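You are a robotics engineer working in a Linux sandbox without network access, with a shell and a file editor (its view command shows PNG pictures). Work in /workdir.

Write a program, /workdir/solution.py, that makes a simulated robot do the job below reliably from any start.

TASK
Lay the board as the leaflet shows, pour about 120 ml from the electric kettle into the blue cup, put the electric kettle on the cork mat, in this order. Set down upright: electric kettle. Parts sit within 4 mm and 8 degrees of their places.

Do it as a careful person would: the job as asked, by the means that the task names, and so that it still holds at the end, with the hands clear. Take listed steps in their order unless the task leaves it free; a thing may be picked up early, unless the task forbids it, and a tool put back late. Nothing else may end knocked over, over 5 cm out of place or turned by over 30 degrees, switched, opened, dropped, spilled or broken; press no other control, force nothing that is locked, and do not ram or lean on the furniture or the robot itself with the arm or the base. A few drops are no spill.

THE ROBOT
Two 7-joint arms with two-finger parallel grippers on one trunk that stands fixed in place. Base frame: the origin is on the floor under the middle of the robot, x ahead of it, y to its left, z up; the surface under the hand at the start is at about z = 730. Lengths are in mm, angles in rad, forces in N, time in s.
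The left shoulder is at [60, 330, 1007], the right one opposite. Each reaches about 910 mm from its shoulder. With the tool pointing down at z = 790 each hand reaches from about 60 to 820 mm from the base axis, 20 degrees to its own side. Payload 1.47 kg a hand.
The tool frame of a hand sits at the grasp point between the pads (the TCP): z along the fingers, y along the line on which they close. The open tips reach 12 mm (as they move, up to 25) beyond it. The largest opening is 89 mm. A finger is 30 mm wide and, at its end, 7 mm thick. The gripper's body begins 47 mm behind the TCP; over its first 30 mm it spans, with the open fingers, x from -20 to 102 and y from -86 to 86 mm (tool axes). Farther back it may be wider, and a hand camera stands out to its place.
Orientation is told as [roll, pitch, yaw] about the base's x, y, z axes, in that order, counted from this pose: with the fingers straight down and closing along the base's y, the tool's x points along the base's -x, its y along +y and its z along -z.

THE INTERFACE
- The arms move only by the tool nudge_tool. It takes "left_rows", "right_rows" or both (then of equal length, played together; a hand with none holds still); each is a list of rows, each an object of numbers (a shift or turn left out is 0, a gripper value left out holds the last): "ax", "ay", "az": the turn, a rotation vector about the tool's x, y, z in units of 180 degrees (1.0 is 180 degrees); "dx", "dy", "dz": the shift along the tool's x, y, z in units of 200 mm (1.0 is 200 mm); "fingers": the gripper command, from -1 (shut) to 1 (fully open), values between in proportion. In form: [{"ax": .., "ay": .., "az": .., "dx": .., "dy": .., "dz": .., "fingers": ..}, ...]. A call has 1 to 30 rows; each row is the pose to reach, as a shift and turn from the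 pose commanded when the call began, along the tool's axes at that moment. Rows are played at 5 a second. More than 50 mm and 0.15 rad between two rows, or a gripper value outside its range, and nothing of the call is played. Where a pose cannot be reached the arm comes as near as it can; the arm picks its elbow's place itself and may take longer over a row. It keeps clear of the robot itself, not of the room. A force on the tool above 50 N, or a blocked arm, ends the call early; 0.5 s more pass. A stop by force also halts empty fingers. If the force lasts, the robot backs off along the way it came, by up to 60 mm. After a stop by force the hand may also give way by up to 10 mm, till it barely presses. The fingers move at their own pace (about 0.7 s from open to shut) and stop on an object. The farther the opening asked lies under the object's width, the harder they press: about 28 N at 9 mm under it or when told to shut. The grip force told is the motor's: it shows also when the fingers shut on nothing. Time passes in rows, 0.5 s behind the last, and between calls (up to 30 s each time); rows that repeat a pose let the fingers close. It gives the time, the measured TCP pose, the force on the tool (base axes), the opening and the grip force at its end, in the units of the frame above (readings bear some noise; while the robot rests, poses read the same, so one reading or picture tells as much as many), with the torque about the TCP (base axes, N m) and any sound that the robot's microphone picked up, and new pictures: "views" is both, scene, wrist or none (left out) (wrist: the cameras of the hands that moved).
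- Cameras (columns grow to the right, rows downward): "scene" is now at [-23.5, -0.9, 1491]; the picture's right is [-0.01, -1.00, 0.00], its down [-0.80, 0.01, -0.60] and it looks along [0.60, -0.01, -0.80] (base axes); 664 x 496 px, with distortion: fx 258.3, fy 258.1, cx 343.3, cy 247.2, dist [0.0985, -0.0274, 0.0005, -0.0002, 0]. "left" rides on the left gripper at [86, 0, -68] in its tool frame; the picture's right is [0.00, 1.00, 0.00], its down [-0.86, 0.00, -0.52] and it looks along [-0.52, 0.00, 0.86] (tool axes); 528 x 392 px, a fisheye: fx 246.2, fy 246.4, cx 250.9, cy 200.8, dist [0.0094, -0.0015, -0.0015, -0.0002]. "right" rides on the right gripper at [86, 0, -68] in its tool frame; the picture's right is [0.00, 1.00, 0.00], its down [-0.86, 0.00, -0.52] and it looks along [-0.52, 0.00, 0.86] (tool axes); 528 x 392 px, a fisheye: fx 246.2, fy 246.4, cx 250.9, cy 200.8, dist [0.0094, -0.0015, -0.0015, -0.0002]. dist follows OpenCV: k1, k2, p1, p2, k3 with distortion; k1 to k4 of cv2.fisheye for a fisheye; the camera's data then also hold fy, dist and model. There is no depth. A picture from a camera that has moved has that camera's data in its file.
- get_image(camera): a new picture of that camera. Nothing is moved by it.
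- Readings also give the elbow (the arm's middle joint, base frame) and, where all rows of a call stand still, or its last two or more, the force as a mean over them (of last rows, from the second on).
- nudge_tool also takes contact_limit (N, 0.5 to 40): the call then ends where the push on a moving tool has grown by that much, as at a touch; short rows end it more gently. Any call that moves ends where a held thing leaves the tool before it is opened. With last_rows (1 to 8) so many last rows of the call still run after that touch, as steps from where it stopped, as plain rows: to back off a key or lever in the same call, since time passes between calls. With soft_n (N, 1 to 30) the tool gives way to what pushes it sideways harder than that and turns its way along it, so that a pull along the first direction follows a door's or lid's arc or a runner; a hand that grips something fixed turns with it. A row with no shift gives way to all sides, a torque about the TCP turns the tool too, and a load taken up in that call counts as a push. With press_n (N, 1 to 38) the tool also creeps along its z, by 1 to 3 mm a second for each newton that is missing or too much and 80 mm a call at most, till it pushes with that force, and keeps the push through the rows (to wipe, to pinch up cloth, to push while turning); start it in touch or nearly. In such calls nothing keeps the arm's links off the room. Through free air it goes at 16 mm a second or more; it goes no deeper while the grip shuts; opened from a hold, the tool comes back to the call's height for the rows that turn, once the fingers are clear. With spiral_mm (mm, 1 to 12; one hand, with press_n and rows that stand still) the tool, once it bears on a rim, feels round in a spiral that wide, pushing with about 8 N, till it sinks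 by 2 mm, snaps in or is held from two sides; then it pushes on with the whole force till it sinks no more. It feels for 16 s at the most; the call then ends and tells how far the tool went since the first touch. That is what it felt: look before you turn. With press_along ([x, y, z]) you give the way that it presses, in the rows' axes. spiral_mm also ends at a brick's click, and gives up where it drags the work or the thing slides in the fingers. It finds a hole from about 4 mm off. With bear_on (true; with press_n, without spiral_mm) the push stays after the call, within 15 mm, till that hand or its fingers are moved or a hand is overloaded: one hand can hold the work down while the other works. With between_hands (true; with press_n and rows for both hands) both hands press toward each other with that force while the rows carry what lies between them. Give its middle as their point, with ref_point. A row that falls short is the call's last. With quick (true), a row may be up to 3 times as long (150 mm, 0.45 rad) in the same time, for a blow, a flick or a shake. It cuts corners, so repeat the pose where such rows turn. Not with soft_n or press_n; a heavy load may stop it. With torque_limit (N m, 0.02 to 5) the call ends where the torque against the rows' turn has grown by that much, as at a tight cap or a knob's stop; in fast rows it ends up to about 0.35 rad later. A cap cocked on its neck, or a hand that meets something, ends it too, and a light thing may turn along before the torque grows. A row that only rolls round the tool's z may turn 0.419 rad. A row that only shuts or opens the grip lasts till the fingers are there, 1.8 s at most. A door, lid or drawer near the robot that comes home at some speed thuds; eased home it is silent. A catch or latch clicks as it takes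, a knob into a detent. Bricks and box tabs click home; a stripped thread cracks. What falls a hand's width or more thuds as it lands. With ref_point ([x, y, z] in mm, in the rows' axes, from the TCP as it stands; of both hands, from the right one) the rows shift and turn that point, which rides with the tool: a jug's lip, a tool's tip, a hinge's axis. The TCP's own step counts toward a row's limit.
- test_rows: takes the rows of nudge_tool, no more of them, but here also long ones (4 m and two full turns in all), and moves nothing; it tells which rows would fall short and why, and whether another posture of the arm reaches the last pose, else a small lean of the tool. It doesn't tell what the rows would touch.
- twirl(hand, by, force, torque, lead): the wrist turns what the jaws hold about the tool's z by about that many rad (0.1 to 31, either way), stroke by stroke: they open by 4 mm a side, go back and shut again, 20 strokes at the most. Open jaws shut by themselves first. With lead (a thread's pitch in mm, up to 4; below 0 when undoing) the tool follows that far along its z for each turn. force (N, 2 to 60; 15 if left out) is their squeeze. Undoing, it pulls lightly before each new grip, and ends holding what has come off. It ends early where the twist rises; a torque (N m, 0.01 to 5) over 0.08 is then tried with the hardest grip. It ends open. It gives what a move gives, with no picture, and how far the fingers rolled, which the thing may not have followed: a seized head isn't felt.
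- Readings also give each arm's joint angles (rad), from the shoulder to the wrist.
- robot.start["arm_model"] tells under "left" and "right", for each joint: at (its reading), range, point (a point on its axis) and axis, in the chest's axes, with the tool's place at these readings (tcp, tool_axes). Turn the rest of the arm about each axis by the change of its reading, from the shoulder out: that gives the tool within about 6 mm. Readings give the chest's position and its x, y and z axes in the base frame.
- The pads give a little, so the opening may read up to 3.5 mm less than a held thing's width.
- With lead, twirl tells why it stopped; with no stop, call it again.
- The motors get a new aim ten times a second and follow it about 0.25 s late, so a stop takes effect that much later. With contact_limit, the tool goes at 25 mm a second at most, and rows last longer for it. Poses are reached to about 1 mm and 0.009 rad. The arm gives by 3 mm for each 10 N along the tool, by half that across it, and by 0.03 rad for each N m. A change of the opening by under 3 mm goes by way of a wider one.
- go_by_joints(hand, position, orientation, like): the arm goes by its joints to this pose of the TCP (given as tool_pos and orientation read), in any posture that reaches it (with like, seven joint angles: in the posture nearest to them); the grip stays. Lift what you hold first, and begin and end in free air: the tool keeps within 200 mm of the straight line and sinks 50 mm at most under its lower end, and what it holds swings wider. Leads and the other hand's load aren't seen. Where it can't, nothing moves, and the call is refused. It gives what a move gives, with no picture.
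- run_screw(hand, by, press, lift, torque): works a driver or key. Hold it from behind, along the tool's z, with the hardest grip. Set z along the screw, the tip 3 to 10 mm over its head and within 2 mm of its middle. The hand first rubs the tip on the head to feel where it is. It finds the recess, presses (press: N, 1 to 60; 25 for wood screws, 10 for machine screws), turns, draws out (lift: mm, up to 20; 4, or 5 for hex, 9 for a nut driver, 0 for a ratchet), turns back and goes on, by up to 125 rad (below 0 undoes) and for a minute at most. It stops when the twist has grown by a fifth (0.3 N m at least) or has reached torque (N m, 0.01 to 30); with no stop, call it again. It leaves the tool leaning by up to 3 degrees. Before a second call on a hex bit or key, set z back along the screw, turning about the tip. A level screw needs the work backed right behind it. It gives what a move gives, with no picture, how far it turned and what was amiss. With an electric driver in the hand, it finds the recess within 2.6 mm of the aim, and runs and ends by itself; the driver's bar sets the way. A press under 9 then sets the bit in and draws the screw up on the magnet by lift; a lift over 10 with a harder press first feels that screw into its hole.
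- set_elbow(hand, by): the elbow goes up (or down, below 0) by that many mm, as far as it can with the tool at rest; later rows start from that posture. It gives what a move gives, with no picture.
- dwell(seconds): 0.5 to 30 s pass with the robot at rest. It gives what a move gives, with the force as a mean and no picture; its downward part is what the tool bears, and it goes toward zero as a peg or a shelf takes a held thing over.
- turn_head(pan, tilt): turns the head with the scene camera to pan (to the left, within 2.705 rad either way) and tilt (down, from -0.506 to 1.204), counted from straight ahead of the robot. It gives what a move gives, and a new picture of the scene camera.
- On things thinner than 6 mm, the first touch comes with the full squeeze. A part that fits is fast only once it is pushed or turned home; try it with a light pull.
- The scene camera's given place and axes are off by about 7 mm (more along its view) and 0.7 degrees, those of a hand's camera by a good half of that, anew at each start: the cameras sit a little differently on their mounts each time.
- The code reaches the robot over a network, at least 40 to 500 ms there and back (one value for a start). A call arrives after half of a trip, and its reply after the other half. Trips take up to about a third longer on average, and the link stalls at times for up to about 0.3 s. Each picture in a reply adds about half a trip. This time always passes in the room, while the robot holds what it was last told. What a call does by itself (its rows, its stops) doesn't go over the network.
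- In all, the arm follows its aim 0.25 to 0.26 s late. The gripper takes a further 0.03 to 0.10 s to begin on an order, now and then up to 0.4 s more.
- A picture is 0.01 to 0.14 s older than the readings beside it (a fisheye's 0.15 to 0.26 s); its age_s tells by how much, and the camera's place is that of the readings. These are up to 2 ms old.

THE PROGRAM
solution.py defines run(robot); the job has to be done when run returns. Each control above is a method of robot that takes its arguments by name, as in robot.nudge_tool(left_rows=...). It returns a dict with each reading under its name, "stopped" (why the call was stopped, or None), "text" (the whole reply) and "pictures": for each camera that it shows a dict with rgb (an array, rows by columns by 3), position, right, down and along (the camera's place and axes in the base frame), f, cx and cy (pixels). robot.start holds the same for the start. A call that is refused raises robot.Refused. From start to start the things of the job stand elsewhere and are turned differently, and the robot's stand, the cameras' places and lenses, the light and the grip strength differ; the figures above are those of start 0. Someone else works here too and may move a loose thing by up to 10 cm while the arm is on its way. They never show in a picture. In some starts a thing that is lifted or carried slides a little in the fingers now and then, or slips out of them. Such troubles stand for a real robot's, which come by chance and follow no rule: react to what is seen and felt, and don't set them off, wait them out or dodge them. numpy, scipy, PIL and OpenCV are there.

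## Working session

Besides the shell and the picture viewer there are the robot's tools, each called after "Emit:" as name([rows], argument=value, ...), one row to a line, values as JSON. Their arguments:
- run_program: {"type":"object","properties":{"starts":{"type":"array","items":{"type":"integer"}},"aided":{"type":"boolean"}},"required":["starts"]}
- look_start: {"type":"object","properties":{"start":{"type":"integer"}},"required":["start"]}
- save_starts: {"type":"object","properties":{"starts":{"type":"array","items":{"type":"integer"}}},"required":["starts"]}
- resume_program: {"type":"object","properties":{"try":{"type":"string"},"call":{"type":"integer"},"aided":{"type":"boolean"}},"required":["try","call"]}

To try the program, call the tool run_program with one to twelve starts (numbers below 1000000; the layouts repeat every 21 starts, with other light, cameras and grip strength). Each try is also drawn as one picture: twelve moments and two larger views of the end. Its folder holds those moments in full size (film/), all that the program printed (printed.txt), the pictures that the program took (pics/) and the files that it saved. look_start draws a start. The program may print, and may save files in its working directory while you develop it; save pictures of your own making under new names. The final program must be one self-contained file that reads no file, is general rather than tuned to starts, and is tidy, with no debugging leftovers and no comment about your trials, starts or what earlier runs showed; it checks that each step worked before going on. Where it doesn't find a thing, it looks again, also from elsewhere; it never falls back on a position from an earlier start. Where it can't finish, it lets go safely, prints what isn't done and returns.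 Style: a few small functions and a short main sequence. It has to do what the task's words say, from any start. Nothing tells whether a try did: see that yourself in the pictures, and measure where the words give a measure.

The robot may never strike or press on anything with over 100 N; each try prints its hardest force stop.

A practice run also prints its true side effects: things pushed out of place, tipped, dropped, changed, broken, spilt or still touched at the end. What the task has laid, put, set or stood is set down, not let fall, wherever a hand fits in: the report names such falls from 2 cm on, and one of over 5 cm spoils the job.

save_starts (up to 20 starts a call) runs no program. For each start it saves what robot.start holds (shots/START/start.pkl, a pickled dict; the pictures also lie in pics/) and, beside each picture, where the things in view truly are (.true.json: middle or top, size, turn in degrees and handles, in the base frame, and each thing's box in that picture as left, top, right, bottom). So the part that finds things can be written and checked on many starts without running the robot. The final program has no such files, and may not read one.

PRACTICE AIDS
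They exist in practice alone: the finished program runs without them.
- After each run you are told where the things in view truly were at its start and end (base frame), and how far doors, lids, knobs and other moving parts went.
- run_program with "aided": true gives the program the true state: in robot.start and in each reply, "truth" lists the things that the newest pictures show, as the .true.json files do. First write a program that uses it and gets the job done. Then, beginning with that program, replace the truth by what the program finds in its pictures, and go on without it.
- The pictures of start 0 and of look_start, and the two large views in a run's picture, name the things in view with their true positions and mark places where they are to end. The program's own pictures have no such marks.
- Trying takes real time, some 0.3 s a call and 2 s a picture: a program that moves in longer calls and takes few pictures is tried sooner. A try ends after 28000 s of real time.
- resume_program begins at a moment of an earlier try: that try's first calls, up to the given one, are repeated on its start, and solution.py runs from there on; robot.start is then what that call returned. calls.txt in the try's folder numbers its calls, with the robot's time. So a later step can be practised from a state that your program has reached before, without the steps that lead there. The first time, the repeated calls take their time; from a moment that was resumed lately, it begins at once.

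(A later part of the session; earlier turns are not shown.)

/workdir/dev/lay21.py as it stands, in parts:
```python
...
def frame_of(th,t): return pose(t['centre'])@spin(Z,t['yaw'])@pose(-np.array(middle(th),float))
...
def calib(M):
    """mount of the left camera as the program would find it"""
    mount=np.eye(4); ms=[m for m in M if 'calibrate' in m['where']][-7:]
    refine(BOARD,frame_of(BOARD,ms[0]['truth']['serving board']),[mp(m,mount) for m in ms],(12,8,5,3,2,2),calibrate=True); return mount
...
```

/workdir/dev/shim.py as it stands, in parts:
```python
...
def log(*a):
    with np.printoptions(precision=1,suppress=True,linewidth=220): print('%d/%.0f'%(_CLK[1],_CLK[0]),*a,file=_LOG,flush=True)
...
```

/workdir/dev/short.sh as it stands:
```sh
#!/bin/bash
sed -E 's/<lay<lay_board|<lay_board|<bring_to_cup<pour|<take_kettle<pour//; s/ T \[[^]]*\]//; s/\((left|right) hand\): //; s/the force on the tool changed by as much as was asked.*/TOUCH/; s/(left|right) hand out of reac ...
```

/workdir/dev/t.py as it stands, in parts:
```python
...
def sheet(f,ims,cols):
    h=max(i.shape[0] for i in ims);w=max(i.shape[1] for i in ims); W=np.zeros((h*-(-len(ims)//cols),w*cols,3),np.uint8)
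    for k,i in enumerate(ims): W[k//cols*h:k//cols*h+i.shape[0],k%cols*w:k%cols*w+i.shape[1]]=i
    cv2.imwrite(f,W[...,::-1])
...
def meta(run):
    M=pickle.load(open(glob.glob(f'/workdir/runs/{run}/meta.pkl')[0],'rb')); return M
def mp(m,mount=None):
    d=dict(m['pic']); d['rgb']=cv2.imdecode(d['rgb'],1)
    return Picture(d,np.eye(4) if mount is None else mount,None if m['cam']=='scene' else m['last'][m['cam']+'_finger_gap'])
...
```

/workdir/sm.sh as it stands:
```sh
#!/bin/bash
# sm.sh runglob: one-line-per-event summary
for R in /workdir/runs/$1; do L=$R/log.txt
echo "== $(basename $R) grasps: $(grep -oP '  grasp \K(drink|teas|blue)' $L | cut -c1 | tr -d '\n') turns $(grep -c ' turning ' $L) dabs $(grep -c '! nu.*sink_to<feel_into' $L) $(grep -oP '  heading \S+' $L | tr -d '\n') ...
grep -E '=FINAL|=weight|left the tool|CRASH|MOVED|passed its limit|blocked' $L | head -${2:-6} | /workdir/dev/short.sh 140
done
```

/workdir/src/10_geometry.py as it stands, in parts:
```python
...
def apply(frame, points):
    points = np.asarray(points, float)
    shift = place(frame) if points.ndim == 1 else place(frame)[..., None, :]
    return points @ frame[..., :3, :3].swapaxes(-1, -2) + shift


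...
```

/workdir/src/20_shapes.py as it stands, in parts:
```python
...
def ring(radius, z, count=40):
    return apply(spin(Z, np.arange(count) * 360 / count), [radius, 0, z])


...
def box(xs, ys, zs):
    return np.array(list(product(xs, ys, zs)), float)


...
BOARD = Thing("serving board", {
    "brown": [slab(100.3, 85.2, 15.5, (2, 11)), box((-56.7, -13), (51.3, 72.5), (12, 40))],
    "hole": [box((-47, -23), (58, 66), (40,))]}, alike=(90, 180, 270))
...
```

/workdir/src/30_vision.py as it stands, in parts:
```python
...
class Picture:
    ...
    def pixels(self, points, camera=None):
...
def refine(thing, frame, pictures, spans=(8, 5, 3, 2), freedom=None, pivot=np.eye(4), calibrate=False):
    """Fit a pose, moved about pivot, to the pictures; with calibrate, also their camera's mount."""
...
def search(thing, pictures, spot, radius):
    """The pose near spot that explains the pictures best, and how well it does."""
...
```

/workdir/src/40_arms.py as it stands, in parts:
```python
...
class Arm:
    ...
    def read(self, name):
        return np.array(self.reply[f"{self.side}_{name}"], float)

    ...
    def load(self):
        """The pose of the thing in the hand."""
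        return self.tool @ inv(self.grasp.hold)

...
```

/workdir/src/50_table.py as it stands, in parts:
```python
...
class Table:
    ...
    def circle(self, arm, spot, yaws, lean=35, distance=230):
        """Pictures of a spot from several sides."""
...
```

Emit:
run_program(starts=[115,116,117,118,120,121,122,123,125], aided=true)

```text
start 115: the program ran to its end; ended at 681 s after 369 calls; force stops 0; side effects: none; picture: runs/028_start115/film.png
truly, at the start (base frame, mm): serving board middle [450.0, -29.0, 750.0], turned -89.0 degrees; drink stick middle [378.0, 267.0, 790.0], turned -93.0 degrees; long teaspoon middle [422.0, 179.0, 757.0], turned -3.0 degrees; blue cup middle [533.0, 274.0, 773.0], turned -155.0 degrees; electric kettle middle [693.0, -431.0, 831.0], turned -87.0 degrees; cork mat middle [387.0, -272.0, 734.0], turned -157.0 degrees; crockery board middle [428.0, 264.0, 748.0], turned -93.0 degrees
truly, at the end (base frame, mm): serving board middle [451.0, -29.0, 750.0], turned -89.0 degrees; drink stick middle [512.0, 7.0, 794.0], turned -89.0 degrees; long teaspoon middle [452.0, -99.0, 749.0], turned 2.0 degrees; blue cup middle [424.0, -10.0, 778.0], turned -88.0 degrees; electric kettle middle [693.0, -431.0, 831.0], turned -87.0 degrees; cork mat middle [387.0, -272.0, 734.0], turned -157.0 degrees; kettle switch middle [697.0, -487.0, 929.0], turned to -0.0 degrees (shut 0.0, open 14.0); kettle lid middle [692.0, -396.0, 924.0], turned to -0.0 degrees (shut 0.0, open 82.0)
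truly, parts that move: kettle switch turns from 0 (shut) to 14 (open) degrees: -0 at the start, -0 to -0 on the way, -0 at the end; kettle lid turns from 0 (shut) to 82 (open) degrees: -0 at the start, -0 to -0 on the way, -0 at the end

start 116: the program ran to its end; ended at 908 s after 622 calls; force stops 0; side effects: none; picture: runs/028_start116/film.png
truly, at the start (base frame, mm): serving board middle [380.0, -33.0, 750.0], turned -101.0 degrees; drink stick middle [356.0, 256.0, 790.0], turned -97.0 degrees; long teaspoon middle [395.0, 165.0, 757.0], turned -7.0 degrees; blue cup middle [492.0, 328.0, 774.0], turned 137.0 degrees; electric kettle middle [628.0, -527.0, 831.0], turned -89.0 degrees; cork mat middle [359.0, -389.0, 734.0], turned 135.0 degrees; crockery board middle [406.0, 249.0, 748.0], turned -97.0 degrees
truly, at the end (base frame, mm): serving board middle [384.0, -32.0, 750.0], turned -103.0 degrees; drink stick middle [452.0, -11.0, 794.0], turned -104.0 degrees; long teaspoon middle [369.0, -99.0, 749.0], turned -12.0 degrees; blue cup middle [363.0, -5.0, 778.0], turned -102.0 degrees; electric kettle middle [628.0, -527.0, 831.0], turned -89.0 degrees; cork mat middle [359.0, -389.0, 734.0], turned 135.0 degrees; kettle lid middle [628.0, -492.0, 924.0], turned to -0.0 degrees (shut 0.0, open 82.0); kettle switch middle [630.0, -584.0, 929.0], turned to -0.0 degrees (shut 0.0, open 14.0)
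truly, parts that move: kettle lid turns from 0 (shut) to 82 (open) degrees: -0 at the start, -0 to -0 on the way, -0 at the end; kettle switch turns from 0 (shut) to 14 (open) degrees: -0 at the start, -0 to -0 on the way, -0 at the end

start 117: the program ran to its end; ended at 717 s after 414 calls; force stops 0; side effects: none; picture: runs/028_start117/film.png
truly, at the start (base frame, mm): serving board middle [448.0, 51.0, 750.0], turned -176.0 degrees; drink stick middle [319.0, 335.0, 790.0], turned -86.0 degrees; long teaspoon middle [374.0, 253.0, 757.0], turned 4.0 degrees; blue cup middle [420.0, 421.0, 774.0], turned 79.0 degrees; electric kettle middle [697.0, -329.0, 831.0], turned 73.0 degrees; cork mat middle [420.0, -311.0, 734.0], turned -79.0 degrees; crockery board middle [369.0, 338.0, 748.0], turned -86.0 degrees; kettle switch middle [713.0, -275.0, 929.0], turned to -0.0 degrees (shut 0.0, open 14.0)
truly, at the end (base frame, mm): serving board middle [448.0, 51.0, 750.0], turned -176.0 degrees; drink stick middle [487.0, -8.0, 794.0], turned 3.0 degrees; long teaspoon middle [381.0, 113.0, 746.0], turned -49.0 degrees; blue cup middle [420.0, 421.0, 774.0], turned 79.0 degrees; electric kettle middle [697.0, -329.0, 831.0], turned 73.0 degrees; cork mat middle [420.0, -311.0, 734.0], turned -79.0 degrees; kettle lid middle [686.0, -363.0, 924.0], turned to -0.0 degrees (shut 0.0, open 82.0); crockery board middle [369.0, 338.0, 748.0], turned -86.0 degrees
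truly, parts that move: kettle switch turns from 0 (shut) to 14 (open) degrees: -0 at the start, -0 to -0 on the way, -0 at the end; kettle lid turns from 0 (shut) to 82 (open) degrees: -0 at the start, -0 to -0 on the way, -0 at the end
Stopped, as the teaspoon does not sit in its place. Not done: lay the board, pour the water, put the kettle on the mat, check the result.

start 118: the program ran to its end; ended at 796 s after 484 calls; force stops 0; side effects: none; picture: runs/028_start118/film.png
truly, at the start (base frame, mm): serving board middle [367.0, 74.0, 750.0], turned 146.0 degrees; drink stick middle [330.0, 371.0, 790.0], turned -94.0 degrees; long teaspoon middle [374.0, 283.0, 757.0], turned -4.0 degrees; blue cup middle [484.0, 438.0, 774.0], turned -22.0 degrees; electric kettle middle [746.0, -236.0, 831.0], turned -96.0 degrees; cork mat middle [424.0, -289.0, 734.0], turned -11.0 degrees; crockery board middle [380.0, 368.0, 748.0], turned -94.0 degrees
truly, at the end (base frame, mm): serving board middle [373.0, 72.0, 750.0], turned 144.0 degrees; drink stick middle [366.0, 2.0, 794.0], turned 144.0 degrees; long teaspoon middle [302.0, 139.0, 744.0], turned -93.0 degrees; blue cup middle [484.0, 438.0, 774.0], turned -22.0 degrees; electric kettle middle [746.0, -236.0, 831.0], turned -96.0 degrees; cork mat middle [424.0, -289.0, 734.0], turned -11.0 degrees; crockery board middle [380.0, 368.0, 748.0], turned -94.0 degrees
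truly, parts that move: kettle lid turns from 0 (shut) to 82 (open) degrees: -0 at the start, -0 to -0 on the way, -0 at the end
Stopped, as the teaspoon does not sit in its place. Not done: lay the board, pour the water, put the kettle on the mat, check the result.

start 120: the program ran to its end; ended at 510 s after 279 calls; force stops 0; side effects: none; picture: runs/028_start120/film.png
truly, at the start (base frame, mm): serving board middle [350.0, 26.0, 750.0], turned -24.0 degrees; drink stick middle [268.0, 299.0, 790.0], turned -86.0 degrees; long teaspoon middle [325.0, 219.0, 757.0], turned 4.0 degrees; blue cup middle [459.0, 377.0, 764.0], turned -13.0 degrees; electric kettle middle [728.0, -433.0, 831.0], turned -88.0 degrees; cork mat middle [409.0, -296.0, 734.0], turned -18.0 degrees; crockery board middle [318.0, 303.0, 748.0], turned -86.0 degrees
truly, at the end (base frame, mm): serving board middle [350.0, 28.0, 750.0], turned -23.0 degrees; drink stick middle [342.0, 99.0, 794.0], turned -21.0 degrees; long teaspoon middle [415.0, 1.0, 749.0], turned 67.0 degrees; blue cup middle [321.0, 12.0, 778.0], turned -23.0 degrees; electric kettle middle [728.0, -433.0, 831.0], turned -88.0 degrees; cork mat middle [409.0, -296.0, 734.0], turned -18.0 degrees

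start 121: the program ran to its end; ended at 462 s after 256 calls; force stops 0; side effects: none; picture: runs/028_start121/film.png
truly, at the start (base frame, mm): serving board middle [395.0, 59.0, 750.0], turned -23.0 degrees; drink stick middle [287.0, 322.0, 790.0], turned -94.0 degrees; long teaspoon middle [331.0, 234.0, 757.0], turned -4.0 degrees; blue cup middle [383.0, 413.0, 774.0], turned -33.0 degrees; electric kettle middle [761.0, -254.0, 831.0], turned 76.0 degrees; cork mat middle [478.0, -235.0, 734.0], turned 91.0 degrees; crockery board middle [336.0, 319.0, 748.0], turned -94.0 degrees; kettle switch middle [774.0, -199.0, 929.0], turned to -0.0 degrees (shut 0.0, open 14.0); cup middle [614.0, -17.0, 767.0], turned -86.0 degrees; kettle lid middle [753.0, -288.0, 924.0], turned to -0.0 degrees (shut 0.0, open 82.0)
truly, at the end (base frame, mm): serving board middle [395.0, 59.0, 750.0], turned -23.0 degrees; drink stick middle [389.0, 130.0, 794.0], turned -23.0 degrees; long teaspoon middle [458.0, 32.0, 749.0], turned 66.0 degrees; blue cup middle [367.0, 45.0, 778.0], turned -24.0 degrees; electric kettle middle [761.0, -254.0, 831.0], turned 76.0 degrees; cork mat middle [478.0, -235.0, 734.0], turned 91.0 degrees; crockery board middle [336.0, 319.0, 748.0], turned -94.0 degrees
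truly, parts that move: kettle switch turns from 0 (shut) to 14 (open) degrees: -0 at the start, -0 to -0 on the way, -0 at the end; kettle lid turns from 0 (shut) to 82 (open) degrees: -0 at the start, -0 to -0 on the way, -0 at the end

start 122: the program ran to its end; ended at 407 s after 227 calls; force stops 0; side effects: none; picture: runs/028_start122/film.png
truly, at the start (base frame, mm): serving board middle [399.0, -24.0, 750.0], turned 30.0 degrees; drink stick middle [368.0, 290.0, 790.0], turned -86.0 degrees; long teaspoon middle [424.0, 209.0, 757.0], turned 4.0 degrees; blue cup middle [427.0, 422.0, 773.0], turned -35.0 degrees; electric kettle middle [794.0, -455.0, 831.0], turned 13.0 degrees; cork mat middle [510.0, -318.0, 734.0], turned 23.0 degrees; crockery board middle [418.0, 294.0, 748.0], turned -86.0 degrees
truly, at the end (base frame, mm): serving board middle [399.0, -24.0, 750.0], turned 30.0 degrees; drink stick middle [338.0, 13.0, 794.0], turned -150.0 degrees; long teaspoon middle [506.0, 42.0, 738.0], turned 104.0 degrees; blue cup middle [427.0, 422.0, 773.0], turned -35.0 degrees; electric kettle middle [794.0, -455.0, 831.0], turned 13.0 degrees; cork mat middle [510.0, -318.0, 734.0], turned 23.0 degrees
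Stopped, as there is no room to grasp the teaspoon. Not done: lay the board, pour the water, put the kettle on the mat, check the result.

start 123: the program ran to its end; ended at 529 s after 295 calls; force stops 0; side effects: none; picture: runs/028_start123/film.png
truly, at the start (base frame, mm): serving board middle [416.0, 68.0, 750.0], turned -170.0 degrees; drink stick middle [382.0, 381.0, 790.0], turned -115.0 degrees; long teaspoon middle [390.0, 282.0, 757.0], turned -25.0 degrees; blue cup middle [544.0, 348.0, 772.0], turned -156.0 degrees; electric kettle middle [807.0, -301.0, 831.0], turned 42.0 degrees; cork mat middle [497.0, -259.0, 734.0], turned 101.0 degrees
truly, at the end (base frame, mm): serving board middle [418.0, 69.0, 750.0], turned -170.0 degrees; drink stick middle [464.0, 14.0, 794.0], turned -170.0 degrees; long teaspoon middle [349.0, 57.0, 749.0], turned -80.0 degrees; blue cup middle [432.0, 97.0, 778.0], turned -171.0 degrees; electric kettle middle [807.0, -301.0, 831.0], turned 42.0 degrees; cork mat middle [497.0, -259.0, 734.0], turned 101.0 degrees; crockery board middle [427.0, 359.0, 748.0], turned -115.0 degrees
truly, parts that move: kettle lid turns from 0 (shut) to 82 (open) degrees: -0 at the start, -0 to -0 on the way, -0 at the end; kettle switch turns from 0 (shut) to 14 (open) degrees: -0 at the start, -0 to -0 on the way, -0 at the end

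start 125: the program ran to its end; ended at 663 s after 319 calls; force stops 0; side effects: none; picture: runs/028_start125/film.png
truly, at the start (base frame, mm): serving board middle [475.0, 102.0, 750.0], turned 16.0 degrees; drink stick middle [469.0, 383.0, 790.0], turned -82.0 degrees; long teaspoon middle [531.0, 306.0, 757.0], turned 8.0 degrees; blue cup middle [519.0, 476.0, 774.0], turned 7.0 degrees; electric kettle middle [714.0, -260.0, 831.0], turned 70.0 degrees; cork mat middle [446.0, -206.0, 734.0], turned 18.0 degrees; kettle switch middle [734.0, -207.0, 929.0], turned to -0.0 degrees (shut 0.0, open 14.0); kettle lid middle [702.0, -293.0, 924.0], turned to -0.0 degrees (shut 0.0, open 82.0); cup middle [714.0, -17.0, 767.0], turned -86.0 degrees; saucer middle [713.0, 0.0, 741.0], turned -90.0 degrees; crockery board middle [518.0, 390.0, 748.0], turned -82.0 degrees
truly, at the end (base frame, mm): serving board middle [427.0, 33.0, 750.0], turned 18.0 degrees; drink stick middle [375.0, 82.0, 795.0], turned 18.0 degrees; long teaspoon middle [533.0, 81.0, 738.0], turned 96.0 degrees; blue cup middle [519.0, 476.0, 774.0], turned 7.0 degrees; electric kettle middle [714.0, -260.0, 831.0], turned 70.0 degrees; cork mat middle [446.0, -206.0, 734.0], turned 18.0 degrees
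truly, parts that move: kettle switch turns from 0 (shut) to 14 (open) degrees: -0 at the start, -0 to -0 on the way, -0 at the end; kettle lid turns from 0 (shut) to 82 (open) degrees: -0 at the start, -0 to -0 on the way, -0 at the end
Stopped, as cannot find the teaspoon. Not done: lay the board, pour the water, put the kettle on the mat, check the result.
```

```bash
cd /workdir; ./sm.sh '028_*' 0 | cut -c1-70; for s in 117 118 122 125; do echo == $s; sed -n '/DROP tea/,$p' runs/028_start$s/log.txt | grep -E 'DROP|seated\? tea|grasp tea|search tea|inhand tea|left the tool|TOUCH|grip<close|MOVED' | dev/short.sh 110 | head -12; done
cat > /tmp/v.py <<'EOF'
exec(open('dev/t.py').read())
import re
ims=[]
for s in (117,118,122,125):
    M=meta(f'028_start{s}'); c=int(re.search(r'(\d+)/\d+ DROP tea',open(f'runs/028_start{s}/log.txt').read())[1])
    ms=[m for m in M if m['call']>c and 'look_closely' in m['where']][:3]
    for m in ms:
        p=mp(m); t=m['truth']['long teaspoon']
        u=p.pixels(np.array([t['centre']],float))[0]
        im=np.uint8(255*(np.float32(cv2.imdecode(m['pic']['rgb'],1))/255)**.7)
        ims.append(cv2.resize(cv2.getRectSubPix(im,(220,170),(float(u[0]),float(u[1]))),None,fx=1.5,fy=1.5,interpolation=cv2.INTER_CUBIC))
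    print(s,t)
sheet('/tmp/a.png',ims,3)
EOF
python3 /tmp/v.py
```

```text
== 028_start115 grasps: ddttttbbb turns 0 dabs 1   
== 028_start116 grasps: dddtttbb turns 0 dabs 90   
== 028_start117 grasps: dtdttttttttttttt turns 0 dabs 0   Stopped, as 
== 028_start118 grasps: ddtttttttttttttt turns 0 dabs 12   Stopped, as
== 028_start120 grasps: dtdtbb turns 0 dabs 5   
== 028_start121 grasps: ddttbb turns 0 dabs 2   
== 028_start122 grasps: ddtt turns 0 dabs 12   Stopped, as there is no
== 028_start123 grasps: dtdttbb turns 0 dabs 3   
== 028_start125 grasps: dtdt turns 0 dabs 0   Stopped, as cannot find 
== 117
75/133 DROP teaspoon 15
114/200 . nu l [497.5 184.5 758.] F [0. -0.8 0.4] g 21.9 24.8 grip<close_on<seize
135/242 seated? teaspoon [-2. -3.8 6.2] [4.9 48.8] q0.21
143/257 search teaspoon pic 41 q 0.71 [-0.1 0.6 -0.2 -1. 5.3] search_well<look_closely<find
143/257 grasp teaspoon 12 0.0609208983128191 5.5 [0. 0. -1.]
164/295 search teaspoon pic 46 q 0.76 [-0.1 0.2 1.1 -0.8 3.7] search_well<look_closely<find
164/295 grasp teaspoon 12 0.0549705197353804 5.5 [-0. 0. -1.]
175/313 . nu l [394.6 111.7 777.9] F [0.1 -0.3 0.1] g 0.0 20.2 grip<close_on<seize
186/331 search teaspoon pic 51 q 0.77 [0.3 0.2 0.5 -0.9 3.5] search_well<look_closely<find
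186/331 grasp teaspoon 12 0.047208963201116574 9.5 [0. 0. -1.]
207/368 search teaspoon pic 56 q 0.75 [-0.1 0.2 1. -1. 3.7] search_well<look_closely<find
207/368 grasp teaspoon 12 0.06567520584844386 9.5 [-0. 0. -1.]
== 118
156/261 DROP teaspoon 23
169/281 seated? teaspoon [6.6 3.8 1.7] [7.6 7.2] q0.07
177/295 search teaspoon pic 41 q 0.83 [0.9 -1.1 -0.1 0.7 0.5] search_well<look_closely<find
177/295 grasp teaspoon 12 4.8594747316154105 3.0 [-0. 0. -1.]
198/327 search teaspoon pic 46 q 0.85 [1. -0.5 0.1 0.6 0.4] search_well<look_closely<find
198/327 grasp teaspoon 12 4.005445335146875 5.5 [-0. 0. -1.]
210/345 . nu l [307.4 149.7 776.7] F [0.4 -0.3 1.5] g 0.0 18.5 grip<close_on<seize
221/362 search teaspoon pic 51 q 0.78 [0.5 -0.3 -0. 0.2 1.6] search_well<look_closely<find
221/362 grasp teaspoon 12 17.66662355418802 5.5 [0. 0. -1.]
232/382 . nu l [296.3 146.9 774.9] F [-0.6 2.2 3.6] g 0.0 16.8 grip<close_on<seize
243/403 search teaspoon pic 56 q 0.79 [0.6 -0.6 0.2 0.6 0.5] search_well<look_closely<find
243/403 grasp teaspoon 12 14.917601713564661 25.37065250159652 [-0. 0. -1.]
== 122
155/262 DROP teaspoon 23
168/284 seated? teaspoon [0.4 -3.8 2.7] [4. 2.8] q0.03
176/299 search teaspoon pic 41 q 0.60 [0.2 1.6 2.2 0.1 -159.8] search_well<look_closely<find
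176/299 search teaspoon pic 41 q 0.61 [0.2 1.5 1.9 0. -160.8] search_well<look_closely<find
176/299 search teaspoon pic 41 q 0.60 [0.3 1.5 2.5 0.1 -158.6] search_well<look_closely<find
176/299 grasp teaspoon 4 0.060266215967403614 61.183524926611206 [0. 0. -1.]
187/320 . nu l [508.1 60.1 762.8] F [0.2 -0.7 1.1] g 0.0 22.4 grip<close_on<seize
198/338 search teaspoon pic 46 q 0.31 [146.1 40.4 -3.4 81.1 -155.5] search_well<look_closely<find
198/338 search teaspoon pic 46 q 0.48 [-0.9 1.8 0.5 -2.4 -167.] search_well<look_closely<find
198/338 search teaspoon pic 46 q 0.52 [1.1 3.3 2.5 -1.1 -158.7] search_well<look_closely<find
206/356 search teaspoon pic 49 q 0.47 [-275.5 300.7 -6.4 -18.1 -166.3] search_well<look_closely<find
206/356 search teaspoon pic 49 q 0.57 [-185. 295.2 -5.1 -17.3 -153.1] search_well<look_closely<find
== 125
76/145 DROP teaspoon 19
126/240 . nu l [317.5 199.3 757.9] F [-0.2 0.3 0.6] g 21.7 23.7 grip<close_on<seize
148/284 seated? teaspoon [-4. 2.3 1.3] [4.7 8.7] q0.08
156/300 search teaspoon pic 45 q 0.82 [0.6 0.3 0.1 -0.1 -0.4] search_well<look_closely<find
156/300 grasp teaspoon 12 0.1457854301314685 3.0 [0. 0. -1.]
168/319 . nu l [515.5 99.3 773.8] F [0.2 -0.6 0.1] g 5.7 22.5 grip<close_on<seize
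170/324 ! nu l [506.7 84. 818.8] F [-0.2 0.4 0.7] g 0.3 19.3 carry<carry<set_in_place row 7 the held thing lef
183/345 seated? teaspoon [-10.6 3.2 1.2] [11.1 11.3] q0.09
191/361 search teaspoon pic 54 q 0.57 [0.6 -0. 1. 0.1 -161.5] search_well<look_closely<find
191/361 search teaspoon pic 54 q 0.57 [0.6 -0. 1. 0.1 -161.4] search_well<look_closely<find
191/361 search teaspoon pic 54 q 0.57 [0.6 0.1 1. 0.1 -162.2] search_well<look_closely<find
199/380 search teaspoon pic 57 q 0.43 [151.3 351.8 7.7 2.6 -151.1] search_well<look_closely<find
117 {'name': 'long teaspoon', 'centre': [381.0, 113.0, 746.0], 'size': [149.0, 29.0, 15.0], 'yaw': -48.0, 'tilt': 13, 'foot_top_z': [731.0, 761.0], 'handles': [[367.0, 128.0, 744.0]]}
118 {'name': 'long teaspoon', 'centre': [305.0, 158.0, 744.0], 'size': [149.0, 29.0, 15.0], 'yaw': -89.0, 'tilt': 6, 'foot_top_z': [729.0, 759.0], 'handles': [[305.0, 178.0, 742.0]]}
122 {'name': 'long teaspoon', 'centre': [506.0, 41.0, 738.0], 'size': [149.0, 29.0, 15.0], 'yaw': 102.0, 'tilt': 176, 'foot_top_z': [727.0, 750.0], 'handles': [[510.0, 21.0, 739.0]]}
125 {'name': 'long teaspoon', 'centre': [509.0, 91.0, 746.0], 'size': [149.0, 29.0, 15.0], 'yaw': 68.0, 'tilt': 10, 'foot_top_z': [726.0, 767.0], 'handles': [[501.0, 72.0, 750.0]]}
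```

View /tmp/a.png

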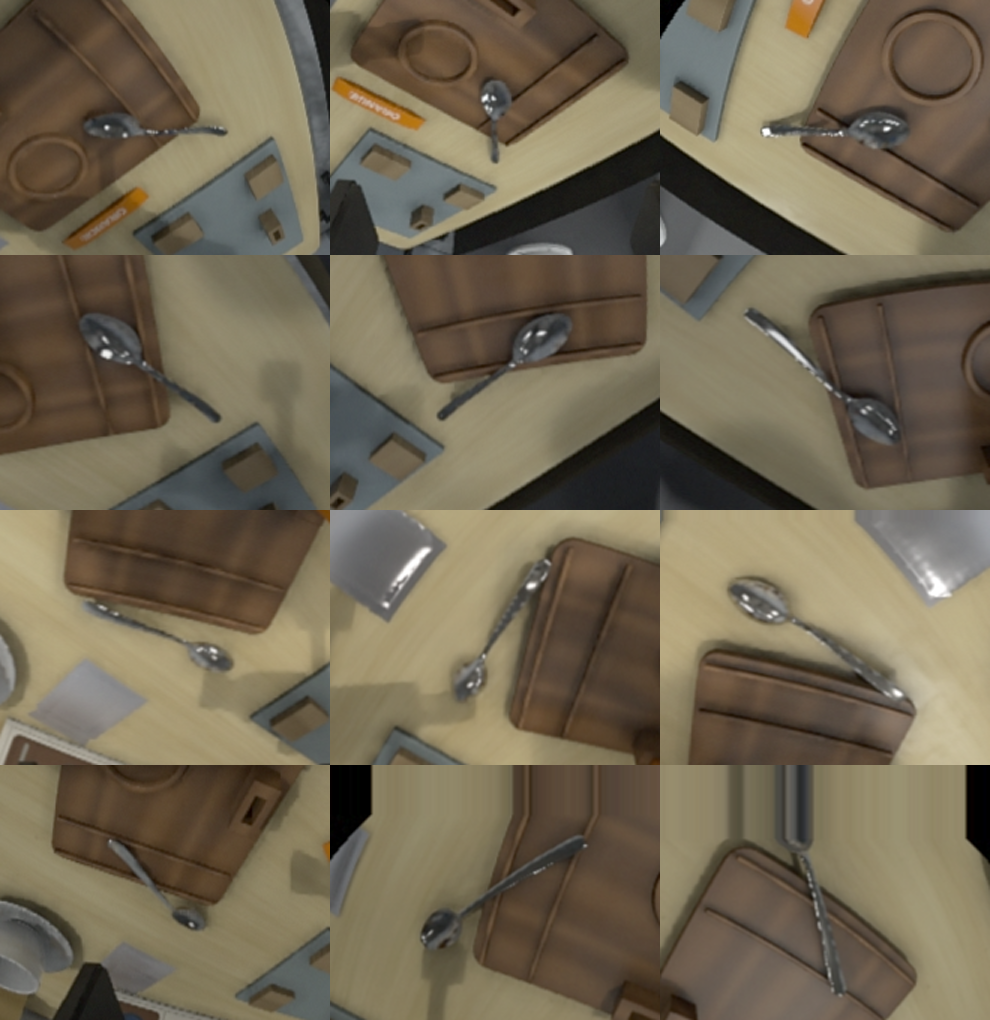

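```bash
cd /workdir && cat > /tmp/v.py <<'EOF'
import glob,re,pickle
seen={}; allstarts=set()
for f in sorted(glob.glob('runs/01[89]_*/log.txt')+glob.glob('runs/02[0-7]_*/log.txt')):
    s=f.split('/')[1]; allstarts.add(s); part=None; ev=[]
    for l in open(f):
        m=re.search(r'  grasp (drink|teas|blue)',l)
        if m: part=m[1]
        if ' needed ' in l: part='kettle'
        if 'left the tool' in l: ev.append((part,int(l.split('/')[0]),re.search(r'g \S+ \S+ (\w+)',l)[1]))
    if ev:
        out=[]
        for p,c,w in ev:
            t=''
            if p=='teas':
                M=pickle.load(open(f.replace('log.txt','meta.pkl'),'rb')); ms=[m for m in M if m['call']>c+12]
                t=ms[0]['truth']['long teaspoon']; t=(t['centre'][2],t['tilt'])
            out.append((p,w,t))
        print(s,out)
print(len(allstarts))
EOF
python3 /tmp/v.py | cut -c1-150
```

```text
018_start13 [('blue', 'set_in_place', '')]
018_start16 [('teas', 'set_in_place', (757.0, 5)), ('teas', 'carry', (743.0, 34))]
020_start36 [('teas', 'set_in_place', (749.0, 0))]
023_start30 [('teas', 'carry', (748.0, 23)), ('blue', 'carry', '')]
023_start61 [('teas', 'carry', (757.0, 13))]
024_start63 [('drink', 'carry', '')]
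025_start63 [('drink', 'carry', ''), ('drink', 'sink_to', '')]
025_start86 [('teas', 'set_in_place', (757.0, 0))]
026_start104 [('teas', 'carry', (747.0, 12))]
027_start109 [('blue', 'carry', '')]
87
```

```bash
cd /workdir; for s in 117 120 123 125 116; do echo == $s; grep -E 'DROP dr|seated\? dr' runs/028_start$s/log.txt | dev/short.sh 110 | head -5; done; cat runs/02[0-8]_*/log.txt | grep 'seated? dr' | grep -oP 'q\K.*' | sort -n | awk '{c[int($1*10)]++} END{for(k=0;k<10;k++) printf "%d:%d ",k,c[k]}'; echo; cat runs/02[0-8]_*/log.txt | grep 'seated? te' | grep -oP 'q\K.*' | sort -n | awk '{c[int($1*10)]++} END{for(k=0;k<10;k++) printf "%d:%d ",k,c[k]}';echo; cat runs/02[0-8]_*/log.txt | grep 'seated? bl' | grep -oP 'q\K.*' | sort -n | awk '{c[int($1*10)]++} END{for(k=0;k<10;k++) printf "%d:%d ",k,c[k]}'; echo;  grep -E 'grasp dr|inhand dr|settle dr|left the' runs/028_start1{16,18,22}/log.txt -h| dev/short.sh 110 | head -24
```

```text
== 117
43/76 DROP drink stick 13
54/94 seated? drink stick [-3.1 2.3 4.4] [4.2 6.2] q0.30
88/156 seated? drink stick [-3.2 5.5 6.6] [6.9 10.] q0.22
135/242 seated? drink stick [0.1 0.1 -0.6] [0.2 0.8] q0.70
== 120
44/78 DROP drink stick 8
56/100 seated? drink stick [-0.9 -1.1 -13.8] [5.7 5.7] q0.32
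91/160 seated? drink stick [0.1 1. -23.4] [9.4 3.8] q0.28
158/271 seated? drink stick [-0.3 -0.7 1.1] [0.9 2.2] q0.62
197/337 seated? drink stick [-0.2 -0.3 0.6] [0.4 2.1] q0.65
== 123
44/79 DROP drink stick 18
55/101 seated? drink stick [-1.6 4.2 8.] [5.5 6.5] q0.34
91/162 seated? drink stick [1.2 -3.1 24.9] [10.5 6.2] q0.24
139/244 seated? drink stick [0.8 -0.2 0.1] [0.8 2.] q0.75
182/316 seated? drink stick [0.4 -0.2 -0.4] [0.5 1.8] q0.77
== 125
42/82 DROP drink stick 19
53/104 seated? drink stick [-4. -1.8 -4.6] [4.8 10.7] q0.31
99/191 seated? drink stick [-1.3 2.3 3.5] [3. 5.6] q0.20
148/284 seated? drink stick [0.5 0.4 -0.8] [0.7 0.7] q0.69
183/345 seated? drink stick [0.8 0.2 -0.4] [0.9 0.9] q0.69
== 116
43/74 DROP drink stick 11
55/94 seated? drink stick [-0.9 -0.3 11.9] [4.9 4.9] q0.20
382/487 seated? drink stick [-2.4 -0.8 -3.3] [2.8 28.] q0.27
423/556 seated? drink stick [-0.2 0.1 0.5] [0.3 0.9] q0.79
458/613 seated? drink stick [-0.3 0.1 0.3] [0.4 0.9] q0.74
0:0 1:4 2:10 3:4 4:0 5:4 6:54 7:299 8:1 9:0 
0:45 1:16 2:11 3:15 4:11 5:2 6:34 7:81 8:110 9:37 
0:89 1:0 2:0 3:0 4:0 5:1 6:10 7:29 8:95 9:20 
28/52 grasp drink stick 8 3.98500594476889 -72.93674623711641 [-0. 0. -1.]
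35/62 settle drink stick pic 12 q 0.72 [0.1 0. 0.5 1.7 0.] seize
62/108 grasp drink stick 12 17.200087426066446 -73.98858094522211 [0. 1. -0.2]
68/116 settle drink stick pic 21 q 0.94 [0.5 0.1 -1.4 2.2 -0.3] seize
78/132 inhand drink stick [1.3 -0.1 -0.9 14.8 -1.8]
242/317 inhand drink stick [1.7 0.1 -1. 9. -3.7]
390/502 grasp drink stick 12 3.606411077874202 -86.34838814769175 [0. 1. -0.2]
397/510 settle drink stick pic 32 q 0.91 [0.4 0.6 -0. 1.4 0.] seize
405/522 inhand drink stick [0.1 -0.2 -0.5 1.8 -0.8]
28/52 grasp drink stick 8 6.335234744483943 -69.07575176865454 [0. 0. -1.]
35/62 settle drink stick pic 12 q 0.70 [0. -0.8 0.5 -0. 0.] seize
66/121 grasp drink stick 24 12.944771343205902 -48.510895487073675 [-0. -1. -0.2]
73/133 settle drink stick pic 24 q 0.97 [0.6 -0.8 0.5 -0.2 -0.] seize
82/152 inhand drink stick [-0.8 -0.3 -1. 0.3 -1.6]
411/677 ! nu l [305.2 118.3 820.7] F [-0.4 0.7 0.3] g 0.0 16.6 carry<carry<set_in_place row 13 the held thing 
468/768 ! nu l [293.6 136.8 813.5] F [0.6 -0.1 0.] g 0.2 16.9 carry<carry<set_in_place row 3 the held thing le
28/55 grasp drink stick 8 2.755701929592294 -74.29846681761776 [-0. 0. -1.]
35/65 settle drink stick pic 12 q 0.72 [0. 0.6 0.5 1.1 0.] seize
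60/111 grasp drink stick 24 24.525272497015745 -71.94614302676703 [-0. -1. -0.2]
66/121 settle drink stick pic 21 q 0.95 [0.5 0.2 1.1 0.4 0.1] seize
76/139 inhand drink stick [-0.6 1. -0.5 -1.1 -0.9]
90/156 inhand drink stick [-0.2 0.6 -1. -1.1 -0.9]
97/165 inhand drink stick [-0.4 0.5 -0.6 -1.3 -0.9]
108/179 inhand drink stick [-0.9 0.9 -0.1 -1.3 -0.9]
```

```bash
cd /workdir && grep -E 'seated\? te.*q0.(4[3-9]|5|6[0-2])' runs/02[0-8]_*/log.txt | sed 's/runs.//;s/.log.txt//' | dev/short.sh 100 | head -20;  grep -E 'seated\? dr.*q0.5' runs/02[0-8]_*/log.txt | sed 's/runs.//;s/.log.txt//' | dev/short.sh 100 | head; cat > /tmp/v.py <<'EOF'
exec(open('dev/lay21.py').read())
M=meta('026_start104'); mount=calib(M); ims=[]
ps=[mp(m,mount) for m in M if 'calibrate' in m['where']][-7:]
B=refine(BOARD,frame_of(BOARD,M[5]['truth']['serving board']),ps)[0]
for i in (63,62):
    p=mp(M[i],mount); sc=5
    im=cv2.resize(np.uint8(255*(np.float32(cv2.imdecode(M[i]['pic']['rgb'],1))/200).clip(0,1)**.6),None,fx=sc,fy=sc,interpolation=cv2.INTER_CUBIC)
    for z,c in ((12,(0,255,0)),(16,(0,255,255))):
        pts=np.vstack([box((48.5,51.5,88.5,91.5),range(-80,81,20),(z,)),ring(28.5,z,16)+[-35,-25,0],ring(34,z,16)+[-35,-25,0]])
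        for x,y in np.int32((p.pixels(apply(B,pts))+.5)*sc): cv2.circle(im,(int(x),int(y)),1,c,-1)
    u=p.pixels(apply(B,[[40,0,12]]))[0]*sc; ims.append(cv2.getRectSubPix(im,(600,600),(float(u[0]),float(u[1]))))
sheet('/tmp/a.png',ims,2)
EOF
python3 /tmp/v.py
```

```text
020_start29:66/111 seated? teaspoon [-10. -12.1 -1.6] [15.7 31.8] q0.53
021_start54:75/137 seated? teaspoon [-11.6 -7.2 -1.] [13.6 34.1] q0.44
021_start54:154/308 seated? teaspoon [0.3 0.2 1.9] [0.9 1.8] q0.62
023_start50:62/101 seated? teaspoon [-10.6 -12.2 -4.1] [16.3 29.1] q0.55
024_start69:62/114 seated? teaspoon [-12.6 -8.9 -2.6] [15.5 29.9] q0.46
024_start75:64/131 seated? teaspoon [-12.8 -8.2 -6.2] [15.4 23.7] q0.44
025_start93:64/110 seated? teaspoon [-7.1 -11.4 1.1] [13.4 35.9] q0.43
026_start96:63/112 seated? teaspoon [-12.3 -9.9 -4.5] [15.9 23.6] q0.43
027_start114:62/108 seated? teaspoon [-8.6 -10.6 -1.5] [13.6 38.1] q0.46
027_start114:342/561 seated? teaspoon [-1.5 0.6 -0.3] [1.6 3.7] q0.61
026_start101:147/261 seated? drink stick [1.6 0.3 -0.4] [1.6 0.5] q0.55
026_start99:81/135 seated? drink stick [-0.5 0.3 0.9] [0.7 1.3] q0.58
026_start99:158/283 seated? drink stick [-0.3 0.7 0.] [0.7 1.1] q0.58
027_start114:342/561 seated? drink stick [-0.6 -0.2 1.1] [0.8 0.9] q0.57
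```

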